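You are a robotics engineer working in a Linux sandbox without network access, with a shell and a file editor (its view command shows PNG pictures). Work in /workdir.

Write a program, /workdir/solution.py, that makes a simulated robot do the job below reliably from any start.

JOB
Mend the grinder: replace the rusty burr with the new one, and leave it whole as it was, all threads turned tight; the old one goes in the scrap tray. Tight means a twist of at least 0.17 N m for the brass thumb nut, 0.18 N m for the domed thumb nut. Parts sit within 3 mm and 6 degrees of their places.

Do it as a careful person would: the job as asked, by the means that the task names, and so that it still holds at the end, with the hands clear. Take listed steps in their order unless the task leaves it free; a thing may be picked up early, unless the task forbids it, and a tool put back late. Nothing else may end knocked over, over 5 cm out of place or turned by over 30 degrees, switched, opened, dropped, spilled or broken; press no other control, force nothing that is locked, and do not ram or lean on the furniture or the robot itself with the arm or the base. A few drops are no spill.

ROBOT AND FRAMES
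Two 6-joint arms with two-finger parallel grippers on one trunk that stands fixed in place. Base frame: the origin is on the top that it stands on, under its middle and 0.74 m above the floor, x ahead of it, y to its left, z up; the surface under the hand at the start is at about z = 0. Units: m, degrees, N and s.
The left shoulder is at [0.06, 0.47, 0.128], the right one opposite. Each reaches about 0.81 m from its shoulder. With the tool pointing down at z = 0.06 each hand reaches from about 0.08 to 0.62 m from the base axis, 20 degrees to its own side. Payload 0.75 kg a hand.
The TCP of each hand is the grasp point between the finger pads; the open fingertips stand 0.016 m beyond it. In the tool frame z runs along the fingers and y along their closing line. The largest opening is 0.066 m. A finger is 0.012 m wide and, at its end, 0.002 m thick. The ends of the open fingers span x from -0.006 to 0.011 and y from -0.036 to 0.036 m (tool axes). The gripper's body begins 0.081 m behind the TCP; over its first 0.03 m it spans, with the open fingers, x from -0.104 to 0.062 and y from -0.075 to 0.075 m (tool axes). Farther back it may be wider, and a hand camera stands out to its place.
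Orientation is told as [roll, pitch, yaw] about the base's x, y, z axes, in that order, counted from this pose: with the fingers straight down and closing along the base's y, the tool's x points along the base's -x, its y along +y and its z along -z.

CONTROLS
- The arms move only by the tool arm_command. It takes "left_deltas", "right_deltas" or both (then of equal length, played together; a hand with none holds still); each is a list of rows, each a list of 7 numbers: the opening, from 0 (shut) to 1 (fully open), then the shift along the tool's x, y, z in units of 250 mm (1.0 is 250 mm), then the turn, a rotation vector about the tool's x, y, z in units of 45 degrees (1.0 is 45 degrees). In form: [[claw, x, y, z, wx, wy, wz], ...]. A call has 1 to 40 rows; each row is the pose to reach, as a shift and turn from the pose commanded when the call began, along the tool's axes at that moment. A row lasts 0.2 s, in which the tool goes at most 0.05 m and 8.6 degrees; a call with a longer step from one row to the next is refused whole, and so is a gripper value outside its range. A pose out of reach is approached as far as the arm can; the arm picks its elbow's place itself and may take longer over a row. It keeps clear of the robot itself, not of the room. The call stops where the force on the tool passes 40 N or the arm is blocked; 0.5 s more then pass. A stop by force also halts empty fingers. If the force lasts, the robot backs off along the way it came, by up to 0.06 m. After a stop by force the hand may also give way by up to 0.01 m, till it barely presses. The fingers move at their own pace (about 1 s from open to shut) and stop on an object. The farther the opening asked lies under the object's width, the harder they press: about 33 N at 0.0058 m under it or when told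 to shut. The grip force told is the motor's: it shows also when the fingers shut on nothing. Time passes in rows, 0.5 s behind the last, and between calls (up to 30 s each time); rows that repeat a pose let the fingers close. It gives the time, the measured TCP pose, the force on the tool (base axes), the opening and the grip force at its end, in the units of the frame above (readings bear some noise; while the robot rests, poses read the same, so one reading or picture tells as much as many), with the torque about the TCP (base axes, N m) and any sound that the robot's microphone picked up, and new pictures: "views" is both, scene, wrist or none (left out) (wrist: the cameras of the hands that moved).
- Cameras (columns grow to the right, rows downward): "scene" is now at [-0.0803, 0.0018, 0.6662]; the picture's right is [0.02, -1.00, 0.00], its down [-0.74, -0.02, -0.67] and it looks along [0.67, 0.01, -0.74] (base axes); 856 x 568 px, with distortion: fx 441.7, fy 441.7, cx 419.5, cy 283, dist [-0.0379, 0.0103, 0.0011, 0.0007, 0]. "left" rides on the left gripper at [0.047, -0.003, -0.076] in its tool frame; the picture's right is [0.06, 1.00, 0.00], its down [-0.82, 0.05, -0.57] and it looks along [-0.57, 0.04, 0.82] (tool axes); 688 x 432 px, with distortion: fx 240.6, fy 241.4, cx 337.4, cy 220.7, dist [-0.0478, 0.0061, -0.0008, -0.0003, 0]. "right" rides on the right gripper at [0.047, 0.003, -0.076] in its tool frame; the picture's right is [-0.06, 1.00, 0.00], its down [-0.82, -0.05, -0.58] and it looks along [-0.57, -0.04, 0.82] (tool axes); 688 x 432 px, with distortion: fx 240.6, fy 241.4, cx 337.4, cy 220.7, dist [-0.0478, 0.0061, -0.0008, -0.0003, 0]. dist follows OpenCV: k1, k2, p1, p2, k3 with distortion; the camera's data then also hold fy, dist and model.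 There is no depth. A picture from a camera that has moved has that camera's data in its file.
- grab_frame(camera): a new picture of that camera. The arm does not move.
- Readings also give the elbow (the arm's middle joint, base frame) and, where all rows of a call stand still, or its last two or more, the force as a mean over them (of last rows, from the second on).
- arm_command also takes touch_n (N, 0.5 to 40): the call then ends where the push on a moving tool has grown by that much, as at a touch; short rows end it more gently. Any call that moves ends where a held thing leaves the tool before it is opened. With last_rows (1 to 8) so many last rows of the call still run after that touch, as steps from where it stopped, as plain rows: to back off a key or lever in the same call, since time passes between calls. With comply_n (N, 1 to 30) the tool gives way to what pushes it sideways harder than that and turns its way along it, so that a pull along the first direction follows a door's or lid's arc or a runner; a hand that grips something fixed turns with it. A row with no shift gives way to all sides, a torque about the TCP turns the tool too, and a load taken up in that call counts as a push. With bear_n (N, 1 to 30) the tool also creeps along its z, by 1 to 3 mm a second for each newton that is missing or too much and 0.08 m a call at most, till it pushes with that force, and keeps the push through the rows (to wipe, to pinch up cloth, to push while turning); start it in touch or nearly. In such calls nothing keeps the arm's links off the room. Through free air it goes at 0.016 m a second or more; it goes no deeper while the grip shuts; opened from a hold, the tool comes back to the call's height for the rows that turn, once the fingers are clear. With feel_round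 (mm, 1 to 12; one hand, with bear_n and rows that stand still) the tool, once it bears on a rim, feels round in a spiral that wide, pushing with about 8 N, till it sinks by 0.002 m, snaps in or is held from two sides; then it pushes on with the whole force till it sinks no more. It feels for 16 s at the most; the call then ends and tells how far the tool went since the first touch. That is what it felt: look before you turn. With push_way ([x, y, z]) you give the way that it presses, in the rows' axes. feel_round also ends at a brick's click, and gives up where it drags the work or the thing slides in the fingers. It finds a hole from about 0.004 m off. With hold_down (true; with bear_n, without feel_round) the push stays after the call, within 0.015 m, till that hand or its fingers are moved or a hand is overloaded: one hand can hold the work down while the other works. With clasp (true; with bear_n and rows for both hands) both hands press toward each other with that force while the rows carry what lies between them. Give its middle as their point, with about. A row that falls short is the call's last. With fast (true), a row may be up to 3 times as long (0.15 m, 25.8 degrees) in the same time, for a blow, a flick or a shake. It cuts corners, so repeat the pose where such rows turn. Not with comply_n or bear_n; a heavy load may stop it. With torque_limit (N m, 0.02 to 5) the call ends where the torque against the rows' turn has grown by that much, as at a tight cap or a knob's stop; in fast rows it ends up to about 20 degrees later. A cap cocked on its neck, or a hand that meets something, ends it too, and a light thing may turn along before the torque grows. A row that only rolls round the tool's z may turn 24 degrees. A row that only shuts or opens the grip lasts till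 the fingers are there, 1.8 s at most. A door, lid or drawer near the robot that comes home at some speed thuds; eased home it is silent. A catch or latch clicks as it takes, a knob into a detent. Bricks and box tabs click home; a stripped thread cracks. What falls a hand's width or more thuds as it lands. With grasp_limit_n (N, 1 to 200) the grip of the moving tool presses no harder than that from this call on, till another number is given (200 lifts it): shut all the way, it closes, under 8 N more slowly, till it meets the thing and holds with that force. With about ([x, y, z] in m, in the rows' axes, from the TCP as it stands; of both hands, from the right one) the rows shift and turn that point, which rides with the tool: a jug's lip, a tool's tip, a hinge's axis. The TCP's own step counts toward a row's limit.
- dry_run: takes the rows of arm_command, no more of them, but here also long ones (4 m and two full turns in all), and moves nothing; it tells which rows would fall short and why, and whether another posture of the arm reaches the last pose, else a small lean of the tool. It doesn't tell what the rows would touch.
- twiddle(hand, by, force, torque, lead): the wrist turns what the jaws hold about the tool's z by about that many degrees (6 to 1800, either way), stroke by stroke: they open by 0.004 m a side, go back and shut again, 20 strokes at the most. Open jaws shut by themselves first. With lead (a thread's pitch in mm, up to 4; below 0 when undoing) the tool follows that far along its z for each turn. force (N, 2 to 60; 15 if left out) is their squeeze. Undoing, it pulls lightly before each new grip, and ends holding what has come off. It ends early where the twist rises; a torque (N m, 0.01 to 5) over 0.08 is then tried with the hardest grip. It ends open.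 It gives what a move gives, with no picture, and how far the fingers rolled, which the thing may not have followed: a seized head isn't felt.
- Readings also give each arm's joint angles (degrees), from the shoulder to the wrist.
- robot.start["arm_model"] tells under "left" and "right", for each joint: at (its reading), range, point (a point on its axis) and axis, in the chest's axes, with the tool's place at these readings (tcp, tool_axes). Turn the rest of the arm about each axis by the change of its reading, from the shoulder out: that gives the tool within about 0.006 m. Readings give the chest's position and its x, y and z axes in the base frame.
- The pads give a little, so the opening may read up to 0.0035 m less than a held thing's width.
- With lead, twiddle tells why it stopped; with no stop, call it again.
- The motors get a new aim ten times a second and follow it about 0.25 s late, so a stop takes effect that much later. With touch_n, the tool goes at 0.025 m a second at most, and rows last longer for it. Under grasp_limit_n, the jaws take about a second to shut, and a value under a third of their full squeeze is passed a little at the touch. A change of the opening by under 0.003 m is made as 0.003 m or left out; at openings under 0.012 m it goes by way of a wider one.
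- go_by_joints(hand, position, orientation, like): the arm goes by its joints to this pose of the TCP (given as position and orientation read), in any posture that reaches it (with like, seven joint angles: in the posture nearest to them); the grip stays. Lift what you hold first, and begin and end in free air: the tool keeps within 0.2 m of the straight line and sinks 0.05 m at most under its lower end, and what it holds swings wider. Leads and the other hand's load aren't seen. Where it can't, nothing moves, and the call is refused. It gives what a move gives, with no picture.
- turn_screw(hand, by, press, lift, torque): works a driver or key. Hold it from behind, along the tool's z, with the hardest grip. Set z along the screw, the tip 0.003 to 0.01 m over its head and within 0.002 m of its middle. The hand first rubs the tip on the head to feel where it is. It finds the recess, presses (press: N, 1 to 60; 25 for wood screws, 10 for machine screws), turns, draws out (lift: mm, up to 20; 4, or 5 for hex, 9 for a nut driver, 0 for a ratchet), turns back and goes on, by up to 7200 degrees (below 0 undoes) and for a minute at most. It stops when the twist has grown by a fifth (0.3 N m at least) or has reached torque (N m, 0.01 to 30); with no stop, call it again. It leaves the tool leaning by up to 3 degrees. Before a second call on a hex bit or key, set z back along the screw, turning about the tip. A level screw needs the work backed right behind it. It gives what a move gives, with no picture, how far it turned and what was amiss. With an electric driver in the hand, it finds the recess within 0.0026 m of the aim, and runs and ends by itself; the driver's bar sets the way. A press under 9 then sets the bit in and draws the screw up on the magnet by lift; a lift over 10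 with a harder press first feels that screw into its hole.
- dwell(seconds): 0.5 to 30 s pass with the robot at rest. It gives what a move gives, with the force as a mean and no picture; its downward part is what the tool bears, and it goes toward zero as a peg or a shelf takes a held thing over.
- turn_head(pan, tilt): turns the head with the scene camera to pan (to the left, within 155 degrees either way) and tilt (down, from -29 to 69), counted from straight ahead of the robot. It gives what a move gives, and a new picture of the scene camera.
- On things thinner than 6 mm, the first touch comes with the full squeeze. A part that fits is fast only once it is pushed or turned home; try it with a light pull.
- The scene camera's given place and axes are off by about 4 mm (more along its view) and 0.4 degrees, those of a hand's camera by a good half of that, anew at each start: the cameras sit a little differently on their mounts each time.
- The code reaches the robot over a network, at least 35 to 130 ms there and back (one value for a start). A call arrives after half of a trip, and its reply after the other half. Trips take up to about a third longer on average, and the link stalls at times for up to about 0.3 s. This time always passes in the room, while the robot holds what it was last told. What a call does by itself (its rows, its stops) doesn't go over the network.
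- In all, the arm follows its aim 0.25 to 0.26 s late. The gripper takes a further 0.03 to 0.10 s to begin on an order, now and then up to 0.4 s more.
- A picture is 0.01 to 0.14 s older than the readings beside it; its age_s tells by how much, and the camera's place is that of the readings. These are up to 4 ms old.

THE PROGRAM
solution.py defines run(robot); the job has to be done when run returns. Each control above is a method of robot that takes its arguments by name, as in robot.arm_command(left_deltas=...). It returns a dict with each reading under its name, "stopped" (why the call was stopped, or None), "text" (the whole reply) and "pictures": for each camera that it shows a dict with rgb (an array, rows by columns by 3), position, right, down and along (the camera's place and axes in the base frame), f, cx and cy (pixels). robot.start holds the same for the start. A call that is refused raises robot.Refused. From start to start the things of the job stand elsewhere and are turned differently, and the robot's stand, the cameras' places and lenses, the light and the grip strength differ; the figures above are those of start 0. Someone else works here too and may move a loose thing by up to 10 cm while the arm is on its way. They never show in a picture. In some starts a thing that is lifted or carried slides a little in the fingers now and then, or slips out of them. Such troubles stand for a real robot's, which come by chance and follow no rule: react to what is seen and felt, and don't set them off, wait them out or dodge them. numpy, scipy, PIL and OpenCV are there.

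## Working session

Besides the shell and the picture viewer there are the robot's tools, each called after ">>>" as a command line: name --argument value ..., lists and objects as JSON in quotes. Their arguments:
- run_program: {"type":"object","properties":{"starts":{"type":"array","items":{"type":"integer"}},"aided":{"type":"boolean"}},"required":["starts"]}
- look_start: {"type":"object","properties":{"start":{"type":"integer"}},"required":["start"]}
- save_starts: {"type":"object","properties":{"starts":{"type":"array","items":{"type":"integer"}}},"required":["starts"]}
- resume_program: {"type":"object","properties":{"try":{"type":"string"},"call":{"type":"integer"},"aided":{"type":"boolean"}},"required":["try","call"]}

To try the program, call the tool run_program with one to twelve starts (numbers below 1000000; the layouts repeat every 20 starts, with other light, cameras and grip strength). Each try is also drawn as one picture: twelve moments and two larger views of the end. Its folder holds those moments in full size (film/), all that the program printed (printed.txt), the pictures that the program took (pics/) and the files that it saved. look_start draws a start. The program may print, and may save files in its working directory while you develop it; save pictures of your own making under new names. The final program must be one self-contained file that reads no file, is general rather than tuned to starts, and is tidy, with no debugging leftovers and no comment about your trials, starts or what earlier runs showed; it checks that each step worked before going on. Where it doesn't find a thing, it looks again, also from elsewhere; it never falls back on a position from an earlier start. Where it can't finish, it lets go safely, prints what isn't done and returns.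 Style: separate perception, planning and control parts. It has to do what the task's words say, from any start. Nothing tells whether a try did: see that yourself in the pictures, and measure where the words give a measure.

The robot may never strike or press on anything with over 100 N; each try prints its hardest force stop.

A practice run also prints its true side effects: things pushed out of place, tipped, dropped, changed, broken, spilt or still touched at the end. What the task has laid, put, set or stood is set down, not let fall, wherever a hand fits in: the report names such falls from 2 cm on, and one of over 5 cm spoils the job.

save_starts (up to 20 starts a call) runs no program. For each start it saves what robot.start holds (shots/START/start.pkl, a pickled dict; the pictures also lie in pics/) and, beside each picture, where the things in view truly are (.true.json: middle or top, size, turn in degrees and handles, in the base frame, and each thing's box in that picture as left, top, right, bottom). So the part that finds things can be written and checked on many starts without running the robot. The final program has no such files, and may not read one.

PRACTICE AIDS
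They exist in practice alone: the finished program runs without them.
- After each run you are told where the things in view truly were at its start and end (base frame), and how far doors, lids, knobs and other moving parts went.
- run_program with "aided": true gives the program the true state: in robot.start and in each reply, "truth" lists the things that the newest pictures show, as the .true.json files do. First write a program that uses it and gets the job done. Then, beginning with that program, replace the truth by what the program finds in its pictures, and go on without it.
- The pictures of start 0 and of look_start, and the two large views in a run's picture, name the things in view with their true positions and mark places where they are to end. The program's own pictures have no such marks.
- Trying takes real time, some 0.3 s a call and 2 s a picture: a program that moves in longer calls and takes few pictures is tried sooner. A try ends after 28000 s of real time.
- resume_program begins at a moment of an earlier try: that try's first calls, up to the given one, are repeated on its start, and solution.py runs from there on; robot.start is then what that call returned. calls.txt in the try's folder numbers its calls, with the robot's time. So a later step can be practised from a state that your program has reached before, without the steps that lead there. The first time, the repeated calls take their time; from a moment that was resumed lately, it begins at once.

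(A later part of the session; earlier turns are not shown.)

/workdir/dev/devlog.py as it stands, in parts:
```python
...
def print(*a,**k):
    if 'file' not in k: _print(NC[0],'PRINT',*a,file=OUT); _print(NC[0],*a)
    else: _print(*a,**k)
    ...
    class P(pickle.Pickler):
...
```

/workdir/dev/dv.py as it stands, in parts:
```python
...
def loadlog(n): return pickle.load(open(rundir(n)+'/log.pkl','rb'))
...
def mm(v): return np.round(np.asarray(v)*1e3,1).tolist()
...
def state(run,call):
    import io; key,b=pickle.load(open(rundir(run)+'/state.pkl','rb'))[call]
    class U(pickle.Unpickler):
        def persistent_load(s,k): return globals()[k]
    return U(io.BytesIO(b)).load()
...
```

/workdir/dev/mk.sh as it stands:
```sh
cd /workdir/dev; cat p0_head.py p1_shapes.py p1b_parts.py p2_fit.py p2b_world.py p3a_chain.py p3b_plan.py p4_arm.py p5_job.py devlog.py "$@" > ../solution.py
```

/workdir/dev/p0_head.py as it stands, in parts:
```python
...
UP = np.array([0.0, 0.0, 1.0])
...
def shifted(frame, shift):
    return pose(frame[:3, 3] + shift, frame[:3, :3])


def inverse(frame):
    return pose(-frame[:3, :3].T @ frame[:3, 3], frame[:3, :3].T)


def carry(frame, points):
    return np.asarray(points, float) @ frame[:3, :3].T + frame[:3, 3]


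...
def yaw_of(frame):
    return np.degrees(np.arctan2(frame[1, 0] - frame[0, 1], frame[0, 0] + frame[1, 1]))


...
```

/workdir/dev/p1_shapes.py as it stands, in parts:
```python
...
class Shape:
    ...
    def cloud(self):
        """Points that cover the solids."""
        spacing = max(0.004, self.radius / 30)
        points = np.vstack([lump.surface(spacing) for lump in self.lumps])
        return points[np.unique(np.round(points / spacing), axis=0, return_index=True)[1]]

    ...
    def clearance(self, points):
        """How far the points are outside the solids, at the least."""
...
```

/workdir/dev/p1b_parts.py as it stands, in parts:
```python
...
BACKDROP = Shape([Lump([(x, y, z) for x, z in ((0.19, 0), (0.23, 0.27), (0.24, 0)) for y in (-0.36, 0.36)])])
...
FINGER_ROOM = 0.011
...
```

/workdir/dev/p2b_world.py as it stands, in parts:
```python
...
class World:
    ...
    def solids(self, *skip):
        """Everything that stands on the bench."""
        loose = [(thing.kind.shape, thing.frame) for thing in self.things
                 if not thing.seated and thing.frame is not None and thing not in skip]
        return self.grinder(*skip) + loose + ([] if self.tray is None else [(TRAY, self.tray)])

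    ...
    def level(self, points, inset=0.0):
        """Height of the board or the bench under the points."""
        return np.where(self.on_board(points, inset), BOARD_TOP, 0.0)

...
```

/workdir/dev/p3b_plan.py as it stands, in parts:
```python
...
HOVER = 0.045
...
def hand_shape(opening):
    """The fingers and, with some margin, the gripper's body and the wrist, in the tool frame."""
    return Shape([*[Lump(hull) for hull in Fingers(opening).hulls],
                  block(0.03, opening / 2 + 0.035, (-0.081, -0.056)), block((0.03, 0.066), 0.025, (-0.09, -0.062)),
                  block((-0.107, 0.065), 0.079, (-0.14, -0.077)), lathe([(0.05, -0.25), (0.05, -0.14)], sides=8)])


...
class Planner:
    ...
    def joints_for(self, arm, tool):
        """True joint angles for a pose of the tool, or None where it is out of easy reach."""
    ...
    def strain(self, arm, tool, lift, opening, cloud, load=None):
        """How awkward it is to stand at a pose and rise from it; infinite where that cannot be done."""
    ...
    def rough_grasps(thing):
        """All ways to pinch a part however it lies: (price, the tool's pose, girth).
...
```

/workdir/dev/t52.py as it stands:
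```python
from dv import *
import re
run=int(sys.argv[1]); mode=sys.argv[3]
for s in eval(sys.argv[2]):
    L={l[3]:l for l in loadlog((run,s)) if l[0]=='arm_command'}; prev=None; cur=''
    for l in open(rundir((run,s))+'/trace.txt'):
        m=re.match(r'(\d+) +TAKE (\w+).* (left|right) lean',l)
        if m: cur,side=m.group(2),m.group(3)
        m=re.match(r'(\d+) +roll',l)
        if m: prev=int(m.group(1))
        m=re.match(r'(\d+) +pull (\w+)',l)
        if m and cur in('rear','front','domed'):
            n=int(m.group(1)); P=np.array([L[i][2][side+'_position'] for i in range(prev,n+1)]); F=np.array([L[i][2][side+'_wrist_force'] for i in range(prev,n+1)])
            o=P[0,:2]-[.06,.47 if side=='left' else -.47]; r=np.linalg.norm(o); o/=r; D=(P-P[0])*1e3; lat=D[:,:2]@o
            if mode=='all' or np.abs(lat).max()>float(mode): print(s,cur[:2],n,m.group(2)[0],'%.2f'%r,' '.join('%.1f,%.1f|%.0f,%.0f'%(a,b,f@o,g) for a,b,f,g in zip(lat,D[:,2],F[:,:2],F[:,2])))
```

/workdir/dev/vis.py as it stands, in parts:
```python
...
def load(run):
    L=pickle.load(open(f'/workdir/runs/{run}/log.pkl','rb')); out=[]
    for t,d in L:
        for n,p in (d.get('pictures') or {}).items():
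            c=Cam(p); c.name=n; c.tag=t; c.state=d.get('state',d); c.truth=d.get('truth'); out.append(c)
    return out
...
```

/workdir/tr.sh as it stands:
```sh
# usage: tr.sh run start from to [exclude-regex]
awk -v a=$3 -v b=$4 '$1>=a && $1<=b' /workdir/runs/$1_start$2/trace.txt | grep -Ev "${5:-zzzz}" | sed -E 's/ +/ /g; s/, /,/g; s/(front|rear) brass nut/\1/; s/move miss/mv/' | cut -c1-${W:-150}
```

>>> run_program --starts '[1,4,5,7,9,12,13,15]' --aided true

```text
start 1: the program ran to its end; ended at 718 s after 378 calls; force stops 0; side effects: none; picture: runs/025_start1/film.png
truly, at the start (base frame, m): grounds drawer middle [0.271, 0.01, 0.045], turned -90.0 degrees; burr middle [0.348, -0.119, 0.03], turned -44.0 degrees; iron hopper middle [0.295, 0.01, 0.124], turned -90.0 degrees; crank middle [0.295, -0.033, 0.169], turned -90.0 degrees; brass thumb nut middle [0.238, 0.067, 0.109], turned -90.0 degrees; brass thumb nut middle [0.352, -0.047, 0.109], turned -90.0 degrees; domed thumb nut middle [0.295, 0.01, 0.173], turned -90.0 degrees; rusty burr middle [0.295, 0.01, 0.115], turned -90.0 degrees; scrap top [0.28, -0.415, 0.004], turned -90.0 degrees; coffee grinder middle [0.295, 0.01, 0.092], turned -90.0 degrees; grinder parts board middle [0.355, 0.01, 0.006], turned -90.0 degrees; scrap tray middle [0.28, -0.415, 0.011], turned -90.0 degrees; grinder leaflet middle [0.672, -0.104, 0.133], turned -90.0 degrees
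truly, at the end (base frame, m): grounds drawer middle [0.271, 0.01, 0.045], turned -90.0 degrees; burr middle [0.345, -0.091, 0.03], turned -30.0 degrees; iron hopper middle [0.349, -0.138, 0.062], turned -89.0 degrees; crank middle [0.437, 0.096, 0.03], turned -89.0 degrees; brass thumb nut middle [0.261, 0.152, 0.02], turned -89.0 degrees; brass thumb nut middle [0.234, -0.14, 0.02], turned -68.0 degrees; domed thumb nut middle [0.413, 0.219, 0.022], turned -19.0 degrees; rusty burr middle [0.295, 0.01, 0.115], turned -90.0 degrees; scrap top [0.28, -0.415, 0.004], turned -90.0 degrees; scrap tray middle [0.28, -0.415, 0.011], turned -90.0 degrees
210 DROP front brass nut [0.25, 0.07, 0.15]
212 Setback: the front brass nut slipped out of the hand
339 DROP hopper [0.35, -0.07, 0.24]
341 Setback: the hopper slipped out of the hand
376 Not finished: the hopper was not found. Not in place: domed nut, crank, front brass nut, rear brass nut, hopper, rusty burr, new burr.
378 cpu 98

start 4: the program ran to its end; ended at 2352 s after 1788 calls; force stops 0; side effects: none; picture: runs/025_start4/film.png
truly, at the start (base frame, m): grounds drawer middle [0.271, 0.06, 0.045], turned -90.0 degrees; burr middle [0.352, 0.191, 0.03], turned -55.0 degrees; iron hopper middle [0.295, 0.06, 0.124], turned -90.0 degrees; crank middle [0.295, 0.017, 0.169], turned -90.0 degrees; brass thumb nut middle [0.238, 0.117, 0.109], turned -90.0 degrees; brass thumb nut middle [0.352, 0.003, 0.109], turned -90.0 degrees; domed thumb nut middle [0.295, 0.06, 0.173], turned -90.0 degrees; rusty burr middle [0.295, 0.06, 0.115], turned -90.0 degrees; scrap top [0.28, -0.365, 0.004], turned -90.0 degrees; coffee grinder middle [0.295, 0.06, 0.092], turned -90.0 degrees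; grinder parts board middle [0.355, 0.06, 0.006], turned -90.0 degrees; scrap tray middle [0.28, -0.365, 0.011], turned -90.0 degrees; grinder leaflet middle [0.644, 0.061, 0.133], turned -92.0 degrees
truly, at the end (base frame, m): grounds drawer middle [0.272, 0.058, 0.045], turned -90.0 degrees; burr middle [0.295, 0.058, 0.115], turned 135.0 degrees; iron hopper middle [0.338, 0.222, 0.039], turned -91.0 degrees; crank middle [0.438, 0.196, 0.03], turned -90.0 degrees; brass thumb nut middle [0.239, 0.22, 0.02], turned -23.0 degrees; brass thumb nut middle [0.421, -0.219, 0.02], turned 98.0 degrees; domed thumb nut middle [0.345, 0.098, 0.107], turned 102.0 degrees; rusty burr middle [0.291, -0.366, 0.022], turned -119.0 degrees; scrap top [0.28, -0.365, 0.004], turned -90.0 degrees; scrap tray middle [0.28, -0.365, 0.011], turned -90.0 degrees
69 Setback: the domed nut slipped out of the hand
79 Setback: the domed nut cannot be reached where it lies
336 Setback: the hopper slipped out of the hand
482 DROP new burr [0.35, 0.17, 0.16]
484 Setback: the new burr slipped out of the hand
684 Setback: the hopper does not go onto its seat
736 Setback: the hopper slipped out of the hand
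760 Setback: the hopper slipped out of the hand
871 Setback: the hopper does not go onto its seat
1030 Setback: the hopper does not go onto its seat
1177 Setback: the hopper does not go onto its seat
1326 Setback: the hopper does not go onto its seat
1467 Setback: the hopper does not go onto its seat
1594 Setback: the hopper does not go onto its seat
1645 Setback: the hopper slipped out of the hand
1765 Setback: the hopper does not go onto its seat
1765 Not finished: too much went wrong. Not in place: domed nut, crank, front brass nut, rear brass nut, hopper.
1788 cpu 438

start 5: the program ran to its end; ended at 1561 s after 954 calls; force stops 0; side effects: none; picture: runs/025_start5/film.png
truly, at the start (base frame, m): grounds drawer middle [0.271, 0.06, 0.045], turned -90.0 degrees; burr middle [0.261, 0.228, 0.03], turned -107.0 degrees; iron hopper middle [0.295, 0.06, 0.124], turned -90.0 degrees; crank middle [0.295, 0.017, 0.169], turned -90.0 degrees; brass thumb nut middle [0.238, 0.117, 0.109], turned -90.0 degrees; brass thumb nut middle [0.352, 0.003, 0.109], turned -90.0 degrees; domed thumb nut middle [0.295, 0.06, 0.173], turned -90.0 degrees; rusty burr middle [0.295, 0.06, 0.115], turned -90.0 degrees; scrap top [0.28, -0.365, 0.004], turned -90.0 degrees; coffee grinder middle [0.295, 0.06, 0.092], turned -90.0 degrees; grinder parts board middle [0.355, 0.06, 0.006], turned -90.0 degrees; scrap tray middle [0.28, -0.365, 0.011], turned -90.0 degrees
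truly, at the end (base frame, m): grounds drawer middle [0.27, 0.057, 0.045], turned -94.0 degrees; burr middle [0.294, 0.055, 0.115], turned -111.0 degrees; iron hopper middle [0.292, 0.055, 0.124], turned -93.0 degrees; crank middle [0.291, 0.012, 0.169], turned -92.0 degrees; brass thumb nut middle [0.24, 0.116, 0.109], turned -19.0 degrees; brass thumb nut middle [0.346, -0.005, 0.109], turned 113.0 degrees; domed thumb nut middle [0.293, 0.055, 0.173], turned -29.0 degrees; rusty burr middle [0.295, -0.361, 0.022], turned -150.0 degrees; scrap top [0.28, -0.365, 0.004], turned -90.0 degrees; scrap tray middle [0.28, -0.365, 0.011], turned -90.0 degrees
198 DROP front brass nut [0.27, 0.31, 0.1]
200 Setback: the front brass nut slipped out of the hand
681 Setback: the crank is not where it should be
744 DROP domed nut [0.3, 0.05, 0.21]
746 Setback: the domed nut slipped out of the hand
952 The grinder has its new burr and is whole again; the rusty burr is in the scrap tray.
954 cpu 174

start 7: the program ran to its end; ended at 845 s after 520 calls; force stops 0; side effects: none; picture: runs/025_start7/film.png
truly, at the start (base frame, m): grounds drawer middle [0.271, 0.06, 0.045], turned -90.0 degrees; burr middle [0.297, 0.22, 0.03], turned 137.0 degrees; iron hopper middle [0.295, 0.06, 0.124], turned -90.0 degrees; crank middle [0.295, 0.017, 0.169], turned -90.0 degrees; brass thumb nut middle [0.238, 0.117, 0.109], turned -90.0 degrees; brass thumb nut middle [0.352, 0.003, 0.109], turned -90.0 degrees; domed thumb nut middle [0.295, 0.06, 0.173], turned -90.0 degrees; rusty burr middle [0.295, 0.06, 0.115], turned -90.0 degrees; scrap top [0.28, -0.365, 0.004], turned -90.0 degrees; coffee grinder middle [0.295, 0.06, 0.092], turned -90.0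 degrees; grinder parts board middle [0.355, 0.06, 0.006], turned -90.0 degrees; scrap tray middle [0.28, -0.365, 0.011], turned -90.0 degrees
truly, at the end (base frame, m): grounds drawer middle [0.27, 0.059, 0.045], turned -91.0 degrees; burr middle [0.293, 0.058, 0.115], turned 134.0 degrees; iron hopper middle [0.431, 0.151, 0.078], turned -85.0 degrees; crank middle [0.282, 0.359, 0.03], turned 0.0 degrees; brass thumb nut middle [0.26, 0.268, 0.02], turned -55.0 degrees; brass thumb nut middle [0.423, -0.213, 0.02], turned 127.0 degrees; domed thumb nut middle [0.236, 0.281, 0.022], turned -34.0 degrees; rusty burr middle [0.288, -0.362, 0.022], turned -163.0 degrees; scrap top [0.28, -0.365, 0.004], turned -90.0 degrees; scrap tray middle [0.28, -0.365, 0.011], turned -90.0 degrees
186 DROP front brass nut [0.3, 0.28, 0.09]
188 Setback: the front brass nut slipped out of the hand
370 DROP rusty burr [0.29, 0.05, 0.24]
372 Setback: the rusty burr slipped out of the hand
480 DROP hopper [0.4, 0.15, 0.25]
482 Setback: the hopper slipped out of the hand
517 Not finished: the hopper was not found. Not in place: domed nut, crank, front brass nut, rear brass nut, hopper.
520 cpu 107

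start 9: the program ran to its end; ended at 1665 s after 1043 calls; force stops 0; side effects: none; picture: runs/025_start9/film.png
truly, at the start (base frame, m): grounds drawer middle [0.271, 0.06, 0.045], turned -90.0 degrees; burr middle [0.317, 0.231, 0.03], turned -106.0 degrees; iron hopper middle [0.295, 0.06, 0.124], turned -90.0 degrees; crank middle [0.295, 0.017, 0.169], turned -90.0 degrees; brass thumb nut middle [0.238, 0.117, 0.109], turned -90.0 degrees; brass thumb nut middle [0.352, 0.003, 0.109], turned -90.0 degrees; domed thumb nut middle [0.295, 0.06, 0.173], turned -90.0 degrees; rusty burr middle [0.295, 0.06, 0.115], turned -90.0 degrees; scrap top [0.28, -0.365, 0.004], turned -90.0 degrees; coffee grinder middle [0.295, 0.06, 0.092], turned -90.0 degrees; grinder parts board middle [0.355, 0.06, 0.006], turned -90.0 degrees; scrap tray middle [0.28, -0.365, 0.011], turned -90.0 degrees
truly, at the end (base frame, m): grounds drawer middle [0.274, 0.063, 0.045], turned -88.0 degrees; burr middle [0.299, 0.064, 0.115], turned -101.0 degrees; iron hopper middle [0.297, 0.064, 0.124], turned -88.0 degrees; crank middle [0.299, 0.021, 0.169], turned -88.0 degrees; brass thumb nut middle [0.238, 0.118, 0.109], turned 77.0 degrees; brass thumb nut middle [0.357, 0.009, 0.109], turned -101.0 degrees; domed thumb nut middle [0.298, 0.064, 0.173], turned -61.0 degrees; rusty burr middle [0.278, -0.357, 0.022], turned -91.0 degrees; scrap top [0.28, -0.365, 0.004], turned -90.0 degrees; scrap tray middle [0.28, -0.365, 0.011], turned -90.0 degrees
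68 DROP domed nut [0.3, 0.08, 0.21]
70 Setback: the domed nut slipped out of the hand
244 DROP front brass nut [0.26, 0.15, 0.16]
246 Setback: the front brass nut slipped out of the hand
255 Setback: the left arm fell short of its aim
438 DROP rusty burr [0.35, -0.22, 0.16]
440 Setback: the rusty burr slipped out of the hand
1041 The grinder has its new burr and is whole again; the rusty burr is in the scrap tray.
1043 cpu 218

start 12: the program ran to its end; ended at 1138 s after 531 calls; force stops 0; side effects: none; picture: runs/025_start12/film.png
truly, at the start (base frame, m): grounds drawer middle [0.271, 0.06, 0.045], turned -90.0 degrees; burr middle [0.324, 0.201, 0.03], turned 150.0 degrees; iron hopper middle [0.295, 0.06, 0.124], turned -90.0 degrees; crank middle [0.295, 0.017, 0.169], turned -90.0 degrees; brass thumb nut middle [0.238, 0.117, 0.109], turned -90.0 degrees; brass thumb nut middle [0.352, 0.003, 0.109], turned -90.0 degrees; domed thumb nut middle [0.295, 0.06, 0.173], turned -90.0 degrees; rusty burr middle [0.295, 0.06, 0.115], turned -90.0 degrees; scrap top [0.28, -0.365, 0.004], turned -90.0 degrees; coffee grinder middle [0.295, 0.06, 0.092], turned -90.0 degrees; grinder parts board middle [0.355, 0.06, 0.006], turned -90.0 degrees; grinder leaflet middle [0.642, 0.069, 0.133], turned -87.0 degrees; scrap tray middle [0.28, -0.365, 0.011], turned -90.0 degrees
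truly, at the end (base frame, m): grounds drawer middle [0.278, 0.066, 0.045], turned -84.0 degrees; burr middle [0.324, 0.201, 0.03], turned 150.0 degrees; iron hopper middle [0.302, 0.07, 0.135], turned -86.0 degrees; crank middle [0.426, 0.169, 0.03], turned -90.0 degrees; brass thumb nut middle [0.243, 0.195, 0.02], turned -43.0 degrees; brass thumb nut middle [0.444, 0.275, 0.02], turned -159.0 degrees; domed thumb nut middle [0.318, 0.082, 0.124], turned 135.0 degrees; rusty burr middle [0.301, 0.068, 0.115], turned -96.0 degrees; scrap top [0.28, -0.365, 0.004], turned -90.0 degrees; scrap tray middle [0.28, -0.365, 0.011], turned -90.0 degrees
69 DROP domed nut [0.32, 0.09, 0.21]
71 Setback: the domed nut slipped out of the hand
243 DROP front brass nut [0.24, 0.2, 0.11]
245 Setback: the front brass nut slipped out of the hand
426 Setback: the hopper slipped out of the hand
471 Setback: the grinder is not where it was
528 Not finished: the domed nut was not found. Not in place: domed nut, crank, front brass nut, rear brass nut, hopper, rusty burr, new burr.
531 cpu 260

start 13: the program ran to its end; ended at 689 s after 365 calls; force stops 0; side effects: none; picture: runs/025_start13/film.png
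truly, at the start (base frame, m): grounds drawer middle [0.271, 0.01, 0.045], turned -90.0 degrees; burr middle [0.303, 0.198, 0.03], turned 136.0 degrees; iron hopper middle [0.295, 0.01, 0.124], turned -90.0 degrees; crank middle [0.295, -0.033, 0.169], turned -90.0 degrees; brass thumb nut middle [0.238, 0.067, 0.109], turned -90.0 degrees; brass thumb nut middle [0.352, -0.047, 0.109], turned -90.0 degrees; domed thumb nut middle [0.295, 0.01, 0.173], turned -90.0 degrees; rusty burr middle [0.295, 0.01, 0.115], turned -90.0 degrees; scrap top [0.28, -0.415, 0.004], turned -90.0 degrees; coffee grinder middle [0.295, 0.01, 0.092], turned -90.0 degrees; scrap tray middle [0.28, -0.415, 0.011], turned -90.0 degrees; grinder parts board middle [0.355, 0.01, 0.006], turned -90.0 degrees
truly, at the end (base frame, m): grounds drawer middle [0.271, 0.01, 0.045], turned -90.0 degrees; burr middle [0.323, 0.147, 0.03], turned 133.0 degrees; iron hopper middle [0.296, -0.254, 0.039], turned 91.0 degrees; crank middle [0.235, 0.159, 0.03], turned -90.0 degrees; brass thumb nut middle [0.295, 0.302, 0.02], turned -80.0 degrees; brass thumb nut middle [0.371, -0.085, 0.02], turned 170.0 degrees; domed thumb nut middle [0.235, 0.26, 0.022], turned -36.0 degrees; rusty burr middle [0.295, 0.01, 0.115], turned -90.0 degrees; scrap top [0.28, -0.415, 0.004], turned -90.0 degrees; scrap tray middle [0.28, -0.415, 0.011], turned -90.0 degrees
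289 DROP rear brass nut [0.37, -0.06, 0.14]
291 Setback: the rear brass nut slipped out of the hand
325 DROP hopper [0.31, -0.08, 0.24]
327 Setback: the hopper slipped out of the hand
363 Not finished: the hopper was not found. Not in place: domed nut, crank, front brass nut, rear brass nut, hopper, rusty burr, new burr.
365 cpu 106

start 15: the program ran to its end; ended at 1546 s after 952 calls; force stops 0; side effects: none; picture: runs/025_start15/film.png
truly, at the start (base frame, m): grounds drawer middle [0.271, 0.06, 0.045], turned -90.0 degrees; burr middle [0.281, -0.087, 0.03], turned -71.0 degrees; iron hopper middle [0.295, 0.06, 0.124], turned -90.0 degrees; crank middle [0.295, 0.017, 0.169], turned -90.0 degrees; brass thumb nut middle [0.238, 0.117, 0.109], turned -90.0 degrees; brass thumb nut middle [0.352, 0.003, 0.109], turned -90.0 degrees; domed thumb nut middle [0.295, 0.06, 0.173], turned -90.0 degrees; rusty burr middle [0.295, 0.06, 0.115], turned -90.0 degrees; scrap top [0.28, -0.365, 0.004], turned -90.0 degrees; coffee grinder middle [0.295, 0.06, 0.092], turned -90.0 degrees; grinder parts board middle [0.355, 0.06, 0.006], turned -90.0 degrees; scrap tray middle [0.28, -0.365, 0.011], turned -90.0 degrees; grinder leaflet middle [0.646, 0.017, 0.133], turned -88.0 degrees
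truly, at the end (base frame, m): grounds drawer middle [0.273, 0.06, 0.045], turned -90.0 degrees; burr middle [0.297, 0.061, 0.115], turned -119.0 degrees; iron hopper middle [0.298, 0.06, 0.124], turned -90.0 degrees; crank middle [0.296, 0.015, 0.164], turned -90.0 degrees; brass thumb nut middle [0.24, 0.118, 0.109], turned -58.0 degrees; brass thumb nut middle [0.354, 0.003, 0.109], turned -54.0 degrees; domed thumb nut middle [0.533, 0.001, 0.014], turned -169.0 degrees; rusty burr middle [0.283, -0.362, 0.022], turned -117.0 degrees; scrap top [0.28, -0.365, 0.004], turned -90.0 degrees; scrap tray middle [0.28, -0.365, 0.011], turned -90.0 degrees
70 DROP domed nut [0.36, 0.11, 0.2]
72 Setback: the domed nut slipped out of the hand
376 DROP rusty burr [0.3, 0.06, 0.24]
378 Setback: the rusty burr slipped out of the hand
437 DROP new burr [0.3, -0.03, 0.23]
439 Setback: the new burr slipped out of the hand
594 Setback: the hopper is not where it should be
893 Setback: the domed nut cannot be reached where it lies
949 Not finished: the domed nut was not found. Not in place: domed nut.
952 cpu 204
```

```bash
cd /workdir; for f in runs/01[5-8]_*/trace.txt runs/022*/trace.txt runs/025_start4/trace.txt; do awk -v f=$f '/BRING/{b=$3" "$(NF-2)} /DROP/{d=1} /slipped/{s=1} /FIND/{if(s&&!d) print substr(f,6,11),b,$0; s=0; d=0}' $f; done | sed -E 's/ t [0-9.]+//; s/, /,/g; s/FIND [a-z ]+//' | head -24; echo; W=135 sh tr.sh 025 4 326 400 "fix|roll|travel|lowered|take_in|feel|guesses|>>" | head -40; echo;  W=125 sh tr.sh 025 12 362 445 "fix|roll|travel|lowered|take_in|feel|guesses|>>" | head -40
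```

```text
017_start16 new seat 437 ([296,162,36],119,93)
017_start2/ front seat 1428 ([139,-1,32],0,0)
017_start3/ hopper seat 548 ([367,263,140],1,0)
017_start3/ hopper seat 722 ([365,271,112],1,-1)
017_start3/ hopper seat 844 ([365,236,204],2,-1)
022_start42 rear seat 550 ([351,6,128],1,-97)
022_start46 domed aside 72 ([341,-70,189],1,145)
022_start46 rusty tray 461 ([299,-38,161],1,0)
022_start46 crank seat 821 ([420,-262,32],1,-1)
025_start4/ domed aside 71 ([298,98,198],1,172)
025_start4/ hopper aside 338 ([310,64,123],100,-166)
025_start4/ hopper seat 738 ([344,216,111],2,-1)
025_start4/ hopper seat 762 ([340,219,16],0,0)
025_start4/ hopper seat 1647 ([340,219,204],1,0)

330 pull True p [295.2,57.4,153.4] F [2.2,-4.5,-12.1] Tz 0.02 w 20.1/32
331 mv [0.1,2.0,-7.3] p [295.4,59.4,176.1] F [-0.3,1.3,-8.0] Tz 0.0 w 20.1/33
332 mv [-1.7,1.1,0.9] p [293.5,58.6,207.0] F [-3.6,6.2,-10.1] Tz 0.0 w 20.1/33
333 mv [1.1,0.0,2.9] p [296.3,57.4,238.0] F [-4.7,8.6,-10.3] Tz 0.03 w 20.1/33
334 load 0.69/88#3 H [0.5,0.2,50.3] rel [0.4,0.6,90.7] [0.2,0.2,-0.6] TRUE d=[0,-3,1] tilt 0 yaw -90.0
336 PRINT Setback: the hopper slipped out of the hand
336 WITHDRAW
338 mv [-1.1,0.2,-2.0] p [277.6,337.1,140.6] F [-0.1,-0.2,-3.1] Tz 0.02 w 21.1/0
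338 FIND domed nut ([310,64,123],100,-166) t 633.0
341 on_seat domed nut 0.21/19#0 None TRUE d=[-313,-73,-120] tilt 75 yaw 120.0 at [0.313,0.073,0.12]
343 on_seat domed nut 0.21/19#0 None TRUE d=[-313,-73,-120] tilt 75 yaw 120.0 at [0.313,0.073,0.12]
372 recognise domed nut None TRUE d=[-313,-73,-120] tilt 75 yaw 120.0 at [0.313,0.073,0.12]
383 recognise domed nut None TRUE d=[-313,-73,-120] tilt 75 yaw 120.0 at [0.313,0.073,0.12]
388 recognise domed nut None TRUE d=[-313,-73,-120] tilt 75 yaw 120.0 at [0.313,0.073,0.12]
392 recognise domed nut ([288,338,45],178,-159) TRUE d=[-25,265,-85] tilt 75 yaw 120.0 at [0.313,0.073,0.12]
392 FIND hopper ([279,336,62],2,0) t 789.8

363 pull False p [357.0,13.3,129.0] F [2.6,-2.4,-13.9] Tz 0.02 w 25.0/34
365 sight rear True 0.79/56#0 [-0.2,-0.1,6.5] tl 0 TRUE d=[0,4,1] tilt 0 yaw -169.0
378 pull False p [363.0,22.2,128.4] F [5.7,-5.0,-12.0] Tz 0.02 w 23.0/33
380 sight rear True 0.76/50#0 [-0.0,0.1,6.9] tl 0 TRUE d=[-2,4,1] tilt 0 yaw -145.0
388 pull True p [361.6,22.4,128.2] F [-3.6,5.2,-4.2] Tz 0.0 w 24.6/33
389 mv [0.2,1.8,-1.6] p [361.9,24.2,137.5] F [-2.9,4.2,-1.9] Tz 0.0 w 24.6/33
390 load 0.75/38#2 H [-0.8,-0.0,15.4] rel [0.4,2.5,21.1] [0.1,-0.3,81.9] TRUE d=[-2,4,0] tilt 0 yaw -69.0
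393 load 0.84/43#2 H [-0.5,0.0,15.2] rel [108.8,245.4,-40.9] [-0.3,-0.0,-8.4] TRUE d=[-4,5,0] tilt 1 yaw -159.0
408 mv [-2.9,0.8,-3.3] p [435.7,280.8,59.4] F [0.3,-0.4,-2.6] Tz 0.03 w 34.6/0
409 sight rear True 0.84/66#0 [440.0,279.8,12.7] tl 0 TRUE d=[-4,5,1] tilt 0 yaw -159.0
409 BRING hopper aside t 802.5
409 TAKE hopper left lean 0 t 802.5
413 sight hopper True 0.68/127#0 [0.3,0.3,0.3] [0.0,0.0,7.0] TRUE d=[-1,4,0] tilt 0 yaw -84.0
414 mv [0.1,1.1,-2.7] p [300.7,74.3,170.5] F [2.9,-6.2,1.4] Tz 0.04 w 30.7/0
415 sight hopper True 0.75/121#0 [0.4,0.4,0.4] [0.0,-0.0,7.0] TRUE d=[-2,4,0] tilt 0 yaw -84.0
416 mv [0.6,-0.5,3.6] p [301.1,72.6,154.9] F [0.6,0.1,1.7] Tz -0.01 w 30.7/0
417 sight hopper True 0.69/96#0 [0.5,0.4,0.4] [0.0,-0.0,7.0] TRUE d=[-2,4,0] tilt 0 yaw -84.0
424 pull True p [299.9,73.4,154.3] F [-0.3,-0.2,-12.8] Tz 0.01 w 20.2/33
425 mv [-0.3,1.3,-5.4] p [299.7,74.6,178.9] F [0.1,2.2,-8.1] Tz 0.01 w 20.2/33
426 PRINT Setback: the hopper slipped out of the hand
426 WITHDRAW
428 mv [0.1,-0.1,-1.4] p [299.9,73.4,235.6] F [-3.3,5.8,-4.2] Tz -0.02 w 21.1/0
428 FIND domed nut ([318,87,193],1,170) t 824.0
431 on_seat domed nut 0.23/21#0 None TRUE d=[-318,-82,-124] tilt 93 yaw 135.0 at [0.318,0.082,0.124]
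433 on_seat domed nut 0.38/34#0 None TRUE d=[-318,-82,-124] tilt 93 yaw 135.0 at [0.318,0.082,0.124]
```

```bash
cd /workdir/dev; cat > ends.py <<'E'
import cv2,sys,numpy as np
run=sys.argv[1]; ims=[]
for s in eval(sys.argv[2]):
    im=cv2.imread('/workdir/runs/%s_start%d/film.png'%(run,s))[400:600,960:1280][40:170,60:260]
    im=cv2.resize(im,None,fx=2,fy=2,interpolation=cv2.INTER_CUBIC); cv2.putText(im,str(s),(4,16),0,.6,(0,255,255),2); ims.append(im)
while len(ims)%3: ims.append(ims[0]*0)
cv2.imwrite('/workdir/pics/z.png',np.vstack([np.hstack(ims[i:i+3]) for i in range(0,len(ims),3)]))
E
python ends.py 025 "[1,4,7,12,13,15]"
```

```text
(no output)
```

View /workdir/pics/z.png

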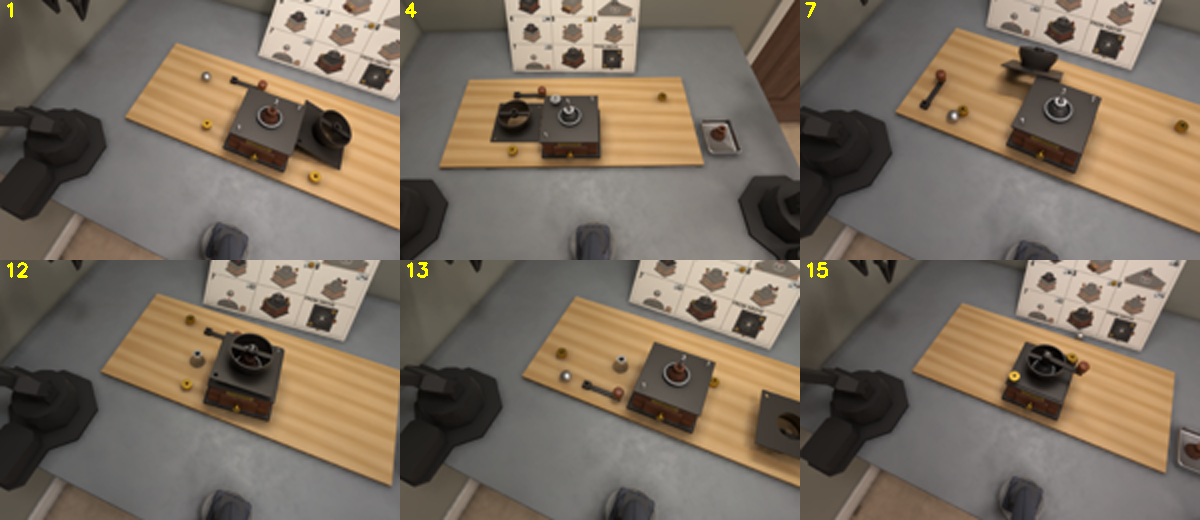

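```bash
cd /workdir; W=150 sh tr.sh 025 15 888 950 "fix|roll|travel|lowered|take_in|feel|>>|mv" | head -14;  W=150 sh tr.sh 025 15 72 100 "fix|roll|travel|lowered|take_in|feel|>>|mv" | head -6; grep -m1 -A12 "FIND hopper" runs/025_start7/trace.txt | grep -m1 -o "TRUE.*";  grep -m1 -A12 "FIND hopper" runs/025_start1/trace.txt | grep -m1 -o "TRUE.*"; grep -m1 -A12 "FIND hopper" runs/025_start13/trace.txt | grep -m1 -o "TRUE.*"; cd dev; cat > t54.py <<'E'
from dv import *
import json
for s in range(20):
    for f in glob.glob('/workdir/shots/%d/pics/*scene.true.json'%s):
        T=json.load(open(f)); T=T if isinstance(T,list) else T.get('things',T)
        for t in T:
            if 'leaflet' in t['name']: print(s,{k:v for k,v in t.items() if k in('centre','size','yaw','tilt','middle','turn')})
E
python t54.py | head -12; cat t45.py
```

```text
889 load 0.77/66#5 H [-0.8,-0.2,20.1] rel [-0.8,-0.1,-0.4] [-1.1,0.0,1.1] TRUE d=[6,2,0] tilt 1 yaw -90.0
892 mv [-0.6,1.1,-2.3] p [301.1,63.7,201.6] F [-2.1,2.7,-2.2] Tz -0.02 w 28.6/0
893 sight crank True 0.80/96#0 [-0.6,0.0,1.2] [9.0,-0.0,1.0] TRUE d=[6,1,-1] tilt 10 yaw -90.0
893 BRING domed nut seat t 1341.4
893 PRINT Setback: the domed nut cannot be reached where it lies
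893 WITHDRAW
895 mv [-0.8,0.5,2.9] p [300.7,64.1,237.3] F [-3.5,6.6,-3.1] Tz -0.02 w 28.6/0
906 survey [2.7,-4.3,0.0] ([302,61,12],0,1) [[-1.5,-0.1,0.3,2.0,0.1,-1.2],[-1.0,0.1,-0.9,2.5,-0.4,-1.5]]
906 FIND domed nut ([537,-8,16],82,104) t 1375.8
909 guesses domed nut [('0.88 0.55/47',([574,108,11],92,-159)),('0.77 0.50/52',([535,9,15],92,-77)),('0.73 0.51/54',([553,14,16],90,-78))] TRUE d=[32,
912 recognise domed nut None TRUE d=[-533,-1,-14] tilt 84 yaw -169.0 at [0.533,0.001,0.014]
914 guesses domed nut [('0.82 0.59/59',([574,105,14],91,-159)),('0.81 0.70/44',([283,68,123],2,0)),('0.79 0.47/68',([330,5,158],173,27))] TRUE d=[32,1
915 guesses domed nut [('0.79 0.49/71',([332,2,157],174,-18)),('0.78 0.53/52',([543,3,0],0,0)),('0.77 0.55/58',([291,66,135],94,176))] TRUE d=[-202,1,
916 guesses domed nut [('0.87 0.57/83',([315,6,168],176,-55)),('0.79 0.52/61',([325,5,155],176,-7)),('0.78 0.59/63',([571,177,13],91,-141))] TRUE d=[-
72 PRINT Setback: the domed nut slipped out of the hand
72 WITHDRAW
75 mv [-1.0,1.9,1.2] p [359.2,116.4,229.7] F [-4.9,4.3,-3.2] Tz -0.03 w 21.0/0
75 FIND domed nut ([359,115,179],1,162) t 169.9
78 guesses domed nut [('0.86 0.56/55',([534,-5,17],90,117)),('0.84 0.54/51',([522,7,28],87,121)),('0.66 0.51/54',([374,132,27],90,-3))] TRUE d=[-4,3,3
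82 recognise domed nut ([537,-8,16],82,104) TRUE d=[2,1,3] tilt 84 yaw -169.0
TRUE d=[25, 0, -41] tilt 41 yaw -85.0 at [0.431, 0.151, 0.078]
TRUE d=[6, -7, -18] tilt 21 yaw -89.0
TRUE d=[0, 225, 91] tilt 180 yaw 91.0 at [0.296, -0.254, 0.039]
0 {'centre': [0.648, 0.134, 0.133], 'size': [0.42, 0.193, 0.265], 'yaw': -87.0, 'tilt': 0}
1 {'centre': [0.672, -0.104, 0.133], 'size': [0.42, 0.193, 0.265], 'yaw': -90.0, 'tilt': 0}
2 {'centre': [0.652, 0.102, 0.133], 'size': [0.42, 0.193, 0.265], 'yaw': -96.0, 'tilt': 0}
3 {'centre': [0.662, 0.121, 0.133], 'size': [0.42, 0.193, 0.265], 'yaw': -90.0, 'tilt': 0}
4 {'centre': [0.644, 0.061, 0.133], 'size': [0.42, 0.193, 0.265], 'yaw': -92.0, 'tilt': 0}
8 {'centre': [0.667, 0.065, 0.133], 'size': [0.42, 0.193, 0.265], 'yaw': -88.0, 'tilt': 0}
11 {'centre': [0.649, 0.027, 0.133], 'size': [0.42, 0.193, 0.265], 'yaw': -87.0, 'tilt': 0}
12 {'centre': [0.642, 0.069, 0.133], 'size': [0.42, 0.193, 0.265], 'yaw': -87.0, 'tilt': 0}
15 {'centre': [0.646, 0.017, 0.133], 'size': [0.42, 0.193, 0.265], 'yaw': -88.0, 'tilt': 0}
16 {'centre': [0.661, -0.009, 0.133], 'size': [0.42, 0.193, 0.265], 'yaw': -95.0, 'tilt': 0}
17 {'centre': [0.608, -0.054, 0.133], 'size': [0.42, 0.193, 0.265], 'yaw': -93.0, 'tilt': 0}
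18 {'centre': [0.665, 0.043, 0.133], 'size': [0.42, 0.193, 0.265], 'yaw': -87.0, 'tilt': 0}
from dv import *
import time
rng=np.random.default_rng(int(sys.argv[1])); cases=[]
for run in [(18,1),(18,18),(18,17)]:
    S=pickle.load(open(rundir(run)+'/state.pkl','rb'))
    cases+=[(run,c,k) for c,(k,b) in S.items() if len(k)==2 and k[1]!='find' and k[0]!='hopper']
n=0
while n<int(sys.argv[2]):
    run,c,(name,goal)=cases[rng.integers(len(cases))]; w=state(run,c); W=w.world; P=w.planner; P.turnings={}; th=[t for t in W.things if t.name==name][0]; th.lose(th.frame)
    k=th.kind; F=k.resting(turn([0,0,rng.uniform(0,360)])@turn([0,rng.choice([0,*k.falls]),0]))
    r=rng.choice([rng.uniform(.08,.13),rng.uniform(.1,.3)]); a=rng.uniform(0,6.28); p=W.body[:3,3]+[r*np.cos(a),r*np.sin(a),0]; p[2]=W.level(p); F=shifted(F,p)
    pts=carry(F,k.shape.cloud)
    if p[0]>W.board[0,3]+.17 or min(s.clearance(carry(inverse(f),pts)).min() for s,f in W.solids()+W.fixtures)<0.001: continue
    th.frame=F; n+=1; t0=time.time(); res=P.plan_move(th,goal,None); out='%s %s rel %s tilt %d %.0fs: '%(run[1],name,np.round((p-W.body[:3,3])[:2]*1e3).tolist(),tilt_of(F),time.time()-t0)
    if res:
        t,g,G=res; T=G.tool(t); pp=P.plan_put(G.arm,t,inverse(G.frame),g); sl=abs(T[:3,1]@t.frame[:3,2])
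        if t is not th or .2<sl<.94 or time.time()-t0>25: print(out,t.name if t is not th else '',g,'lean %.0f slant %.2f -> %d'%(tilt_of(T[:3,:3]@TOOL_DOWN),sl,tilt_of(pp[1])),flush=True)
    else: print(out,'NONE',flush=True)
```

```bash
cd /workdir/dev; export OMP_NUM_THREADS=1 OPENBLAS_NUM_THREADS=1; cat > t55.py <<'E'
from dv import *
w=state((25,15),893); W=w.world; P=w.planner; th=W.dome; cloud=W.cloud(); print(mm(W.board[:3,3]),yaw_of(W.board))
import collections; C=collections.Counter()
for price,tool,girth in sorted(P.rough_grasps(th),key=lambda o:o[0]):
    for a in w.arms:
        q=P.joints_for(a,tool); h=P.joints_for(a,shifted(tool,HOVER*UP))
        if q is None or h is None: C['reach',q is None]+=1; continue
        H=hand_shape(round(girth+FINGER_ROOM,3)); gb=H.clearance(carry(inverse(tool)@W.board,BACKDROP.cloud)).min(); co=carry(tool,H.corners); gf=(co[:,2]-W.level(co,-.004)).min()
        gg=min(H.clearance(carry(inverse(tool)@f,s.cloud)).min() for s,f in W.solids(th)); gs=H.clearance(carry(inverse(tool)@th.frame,th.kind.shape.cloud)).min()
        print('%.0f'%price,a.side[0],tool[:3,2].round(2),'back %.0f floor %.0f others %.0f self %.0f'%(gb*1e3,gf*1e3,gg*1e3,gs*1e3),P.strain(a,tool,HOVER,girth+FINGER_ROOM,cloud))
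print(C)
E
python t55.py | cut -c1-100 | head -50
```

```text
[358.8, 61.4, 12.0] 0.16289005645076315Traceback (most recent call last):
  File "/workdir/dev/t55.py", line 4, in <module>
    for price,tool,girth in sorted(P.rough_grasps(th),key=lambda o:o[0]):
                            ~~~~~~^^^^^^^^^^^^^^^^^^^^^^^^^^^^^^^^^^^^^^
  File "<string>", line 1315, in rough_grasps
  File "<string>", line 66, in carry
TypeError: 'NoneType' object is not subscriptable
```

```bash
cd /workdir/dev; export OMP_NUM_THREADS=1 OPENBLAS_NUM_THREADS=1; sed -i 's/th=W.dome; /th=W.dome; th.frame=th.last; /' t55.py; python t55.py | cut -c1-100 | (head -22; tail -1)
```

```text
[358.8, 61.4, 12.0] 0.16289005645076315
102 l [ 0.19 -0.72 -0.67] back -31 floor -5 others 38 self 5 inf
132 l [ 0.15 -0.6  -0.79] back -30 floor -1 others 34 self 5 inf
132 l [ 0.15 -0.6  -0.79] back -31 floor -4 others 42 self 5 inf
162 l [ 0.12 -0.45 -0.88] back -31 floor -1 others 37 self 5 inf
312 l [ 0.72 -0.2  -0.67] back 5 floor 4 others -15 self 5 inf
314 r [ 0.45  0.12 -0.88] back -2 floor 11 others -13 self 5 inf
316 r [ 0.6   0.15 -0.79] back 4 floor 8 others -16 self 5 inf
316 r [ 0.6   0.15 -0.79] back -4 floor 8 others 1 self 5 inf
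319 r [ 0.72  0.19 -0.67] back 6 floor 4 others -2 self 5 inf
321 l [ 0.59 -0.16 -0.79] back 3 floor 8 others -13 self 5 inf
321 l [ 0.59 -0.16 -0.79] back -5 floor 8 others 4 self 5 inf
331 l [ 0.43 -0.44 -0.79] back -21 floor -4 others 1 self 5 inf
332 l [ 0.45 -0.13 -0.88] back -1 floor 11 others -12 self 5 inf
336 l [ 0.41 -0.11 -0.91] back -24 floor 8 others 34 self 5 inf
362 l [ 0.3  -0.3  -0.91] back -29 floor -4 others 18 self 5 inf
409 r [ 0.3   0.3  -0.91] back -30 floor -4 others 23 self 5 inf
428 r [ 0.44  0.43 -0.79] back -21 floor -4 others 21 self 5 inf
498 r [ 0.13  0.45 -0.88] back -31 floor -1 others 50 self 5 inf
524 r [ 0.16  0.59 -0.79] back -29 floor -1 others 50 self 5 inf
524 r [ 0.16  0.59 -0.79] back -31 floor -4 others 50 self 5 inf
549 r [ 0.2   0.72 -0.67] back -30 floor -5 others 50 self 5 inf
```

```bash
cd /workdir/dev; export OMP_NUM_THREADS=1 OPENBLAS_NUM_THREADS=1; python t52.py 25 "[1,4,5,7,9,12,13,15]" 1.7 | cut -c1-250; python - <<'E'
from dv import *
for l in loadlog((25,12)):
    if l[3] in(425,426): print(l[3],len(l[1]['left_deltas']),l[2]['left_position'],l[2]['left_wrist_force'],l[2]['left_grip_width'],l[2]['stopped'])
E
W=170 sh ../tr.sh 025 4 344 392 "fix|roll|travel|lowered|take_in|feel|>>|mv" | sed 's/TRUE.*//' | cut -c1-130 | awk 'NR<3||NR>10'; W=150 sh ../tr.sh 025 9 246 258 "fix|guess"
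```

```text
1 do 79 T 0.51 0.0,0.0|6,2 -0.5,1.3|-2,0 -1.9,3.3|-7,-5 -1.5,7.0|-9,-4
7 re 279 F 0.55 0.0,0.0|8,4 -0.1,0.0|-2,0 -0.1,0.1|-4,-2 -0.1,0.1|-7,-8 -2.7,0.5|1,-7 -2.8,0.5|0,-9 -2.7,0.4|15,3
9 re 335 F 0.55 0.0,0.0|1,-2 0.0,0.0|-5,-3 -2.1,0.1|4,-8 -2.1,0.2|-8,-12 -2.1,0.1|-9,-6
12 re 378 F 0.55 0.0,0.0|-3,-0 -0.1,0.0|0,-1 -0.1,0.0|-4,-5 -0.1,0.0|-4,-7 -1.2,1.0|-1,-10 -1.2,1.1|8,-8 -1.3,1.1|4,-11 -1.4,1.1|1,-12 -4.7,6.5|-12,-22 -4.5,2.3|7,-12
13 fr 192 T 0.44 0.0,0.0|2,1 -0.1,1.5|-2,-3 -0.7,2.4|-2,-3 -1.3,2.8|-0,-3 -1.6,3.6|-1,-4 -1.8,3.6|2,-3 -1.1,5.9|-0,-3
425 4 [0.2955, 0.061, 0.1814] [0.1, 2.2, -8.1] 0.0202 None
426 4 [0.296, 0.0595, 0.2097] [0.0, 1.0, -2.0] 0.0 stopped in row 4 (left hand): the held thing left the tool; the commanded pose is now the measured one
345 guesses domed nut [('0.68 0.56/40',([314,66,106],18,0)),('0.59 0.40/51',([282,91,124],80,-59)),('0.54 0.36/37',([339,134,25],8
347 guesses domed nut [('0.79 0.61/64',([280,342,26],92,-142)),('0.72 0.52/76',([305,344,33],178,-92)),('0.70 0.54/78',([558,-143,
365 guesses domed nut [('0.71 0.58/59',([414,-224,32],94,-123)),('0.70 0.64/67',([311,-407,15],89,-90)),('0.63 0.57/62',([272,-407
368 guesses domed nut [('0.89 0.64/58',([300,291,8],0,0)),('0.66 0.42/43',([311,327,26],83,154)),('0.66 0.46/42',([275,330,11],0,0
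372 recognise domed nut None 
374 guesses domed nut [('0.74 0.60/40',([313,69,109],4,0)),('0.69 0.47/35',([287,75,109],2,0)),('0.67 0.62/51',([271,132,26],88,89
376 guesses domed nut [('0.68 0.44/41',([307,55,123],98,39)),('0.61 0.46/39',([371,109,26],87,0)),('0.61 0.44/57',([292,84,124],93
378 guesses domed nut [('0.67 0.50/31',([425,152,21],95,180)),('0.67 0.55/36',([312,63,123],93,100)),('0.66 0.41/28',([221,0,26],8
383 recognise domed nut None 
388 recognise domed nut None 
392 recognise domed nut ([288,338,45],178,-159) 
392 FIND hopper ([279,336,62],2,0) t 789.8
246 PRINT Setback: the front slipped out of the hand
246 WITHDRAW
249 mv [0.6,0.1,-2.3] p [256.9,149.5,183.9] F [-0.2,0.2,-2.6] Tz 0.0 w 21.1/0
249 FIND front ([255,150,137],1,68) t 467.2
250 travel left miss [1.8,-0.4,4.0] q [60.0,-3.0,100.0,-3.0,81.0,-2.0] p [240.6,184.0,194.8] F [3.0,-4.8,0.4] Tz 0.02 w 21.1/0
253 travel left miss [-4.7,0.5,-3.9] q [1.0,-29.0,106.0,-3.0,102.0,-1.0] p [255.2,470.4,286.1] F [0.4,-1.1,-3.3] Tz -0.01 w 66.1/0
255 >> left hand out of reach,approached as far as the arm can: row 24 (row 24: the arm is stretched; short by 0.003 m and 0.0 degrees)
255 PRINT Setback: the left arm fell short of its aim
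255 WITHDRAW
256 travel left miss [-4.6,0.0,0.8] q [2.0,-29.0,105.0,-3.0,102.0,-1.0] p [255.2,469.9,290.8] F [3.4,-1.0,2.4] Tz 0.0 w 66.1/0
257 take_in True ([296,62,12],0,1) ([358,70,12],0,0)
258 travel right miss [1.7,0.2,-8.5] q [67.0,25.0,52.0,-2.0,92.0,7.0] p [267.4,8.8,246.2] F [-3.2,-6.6,-4.2] Tz 0.0 w 66.1/0
```

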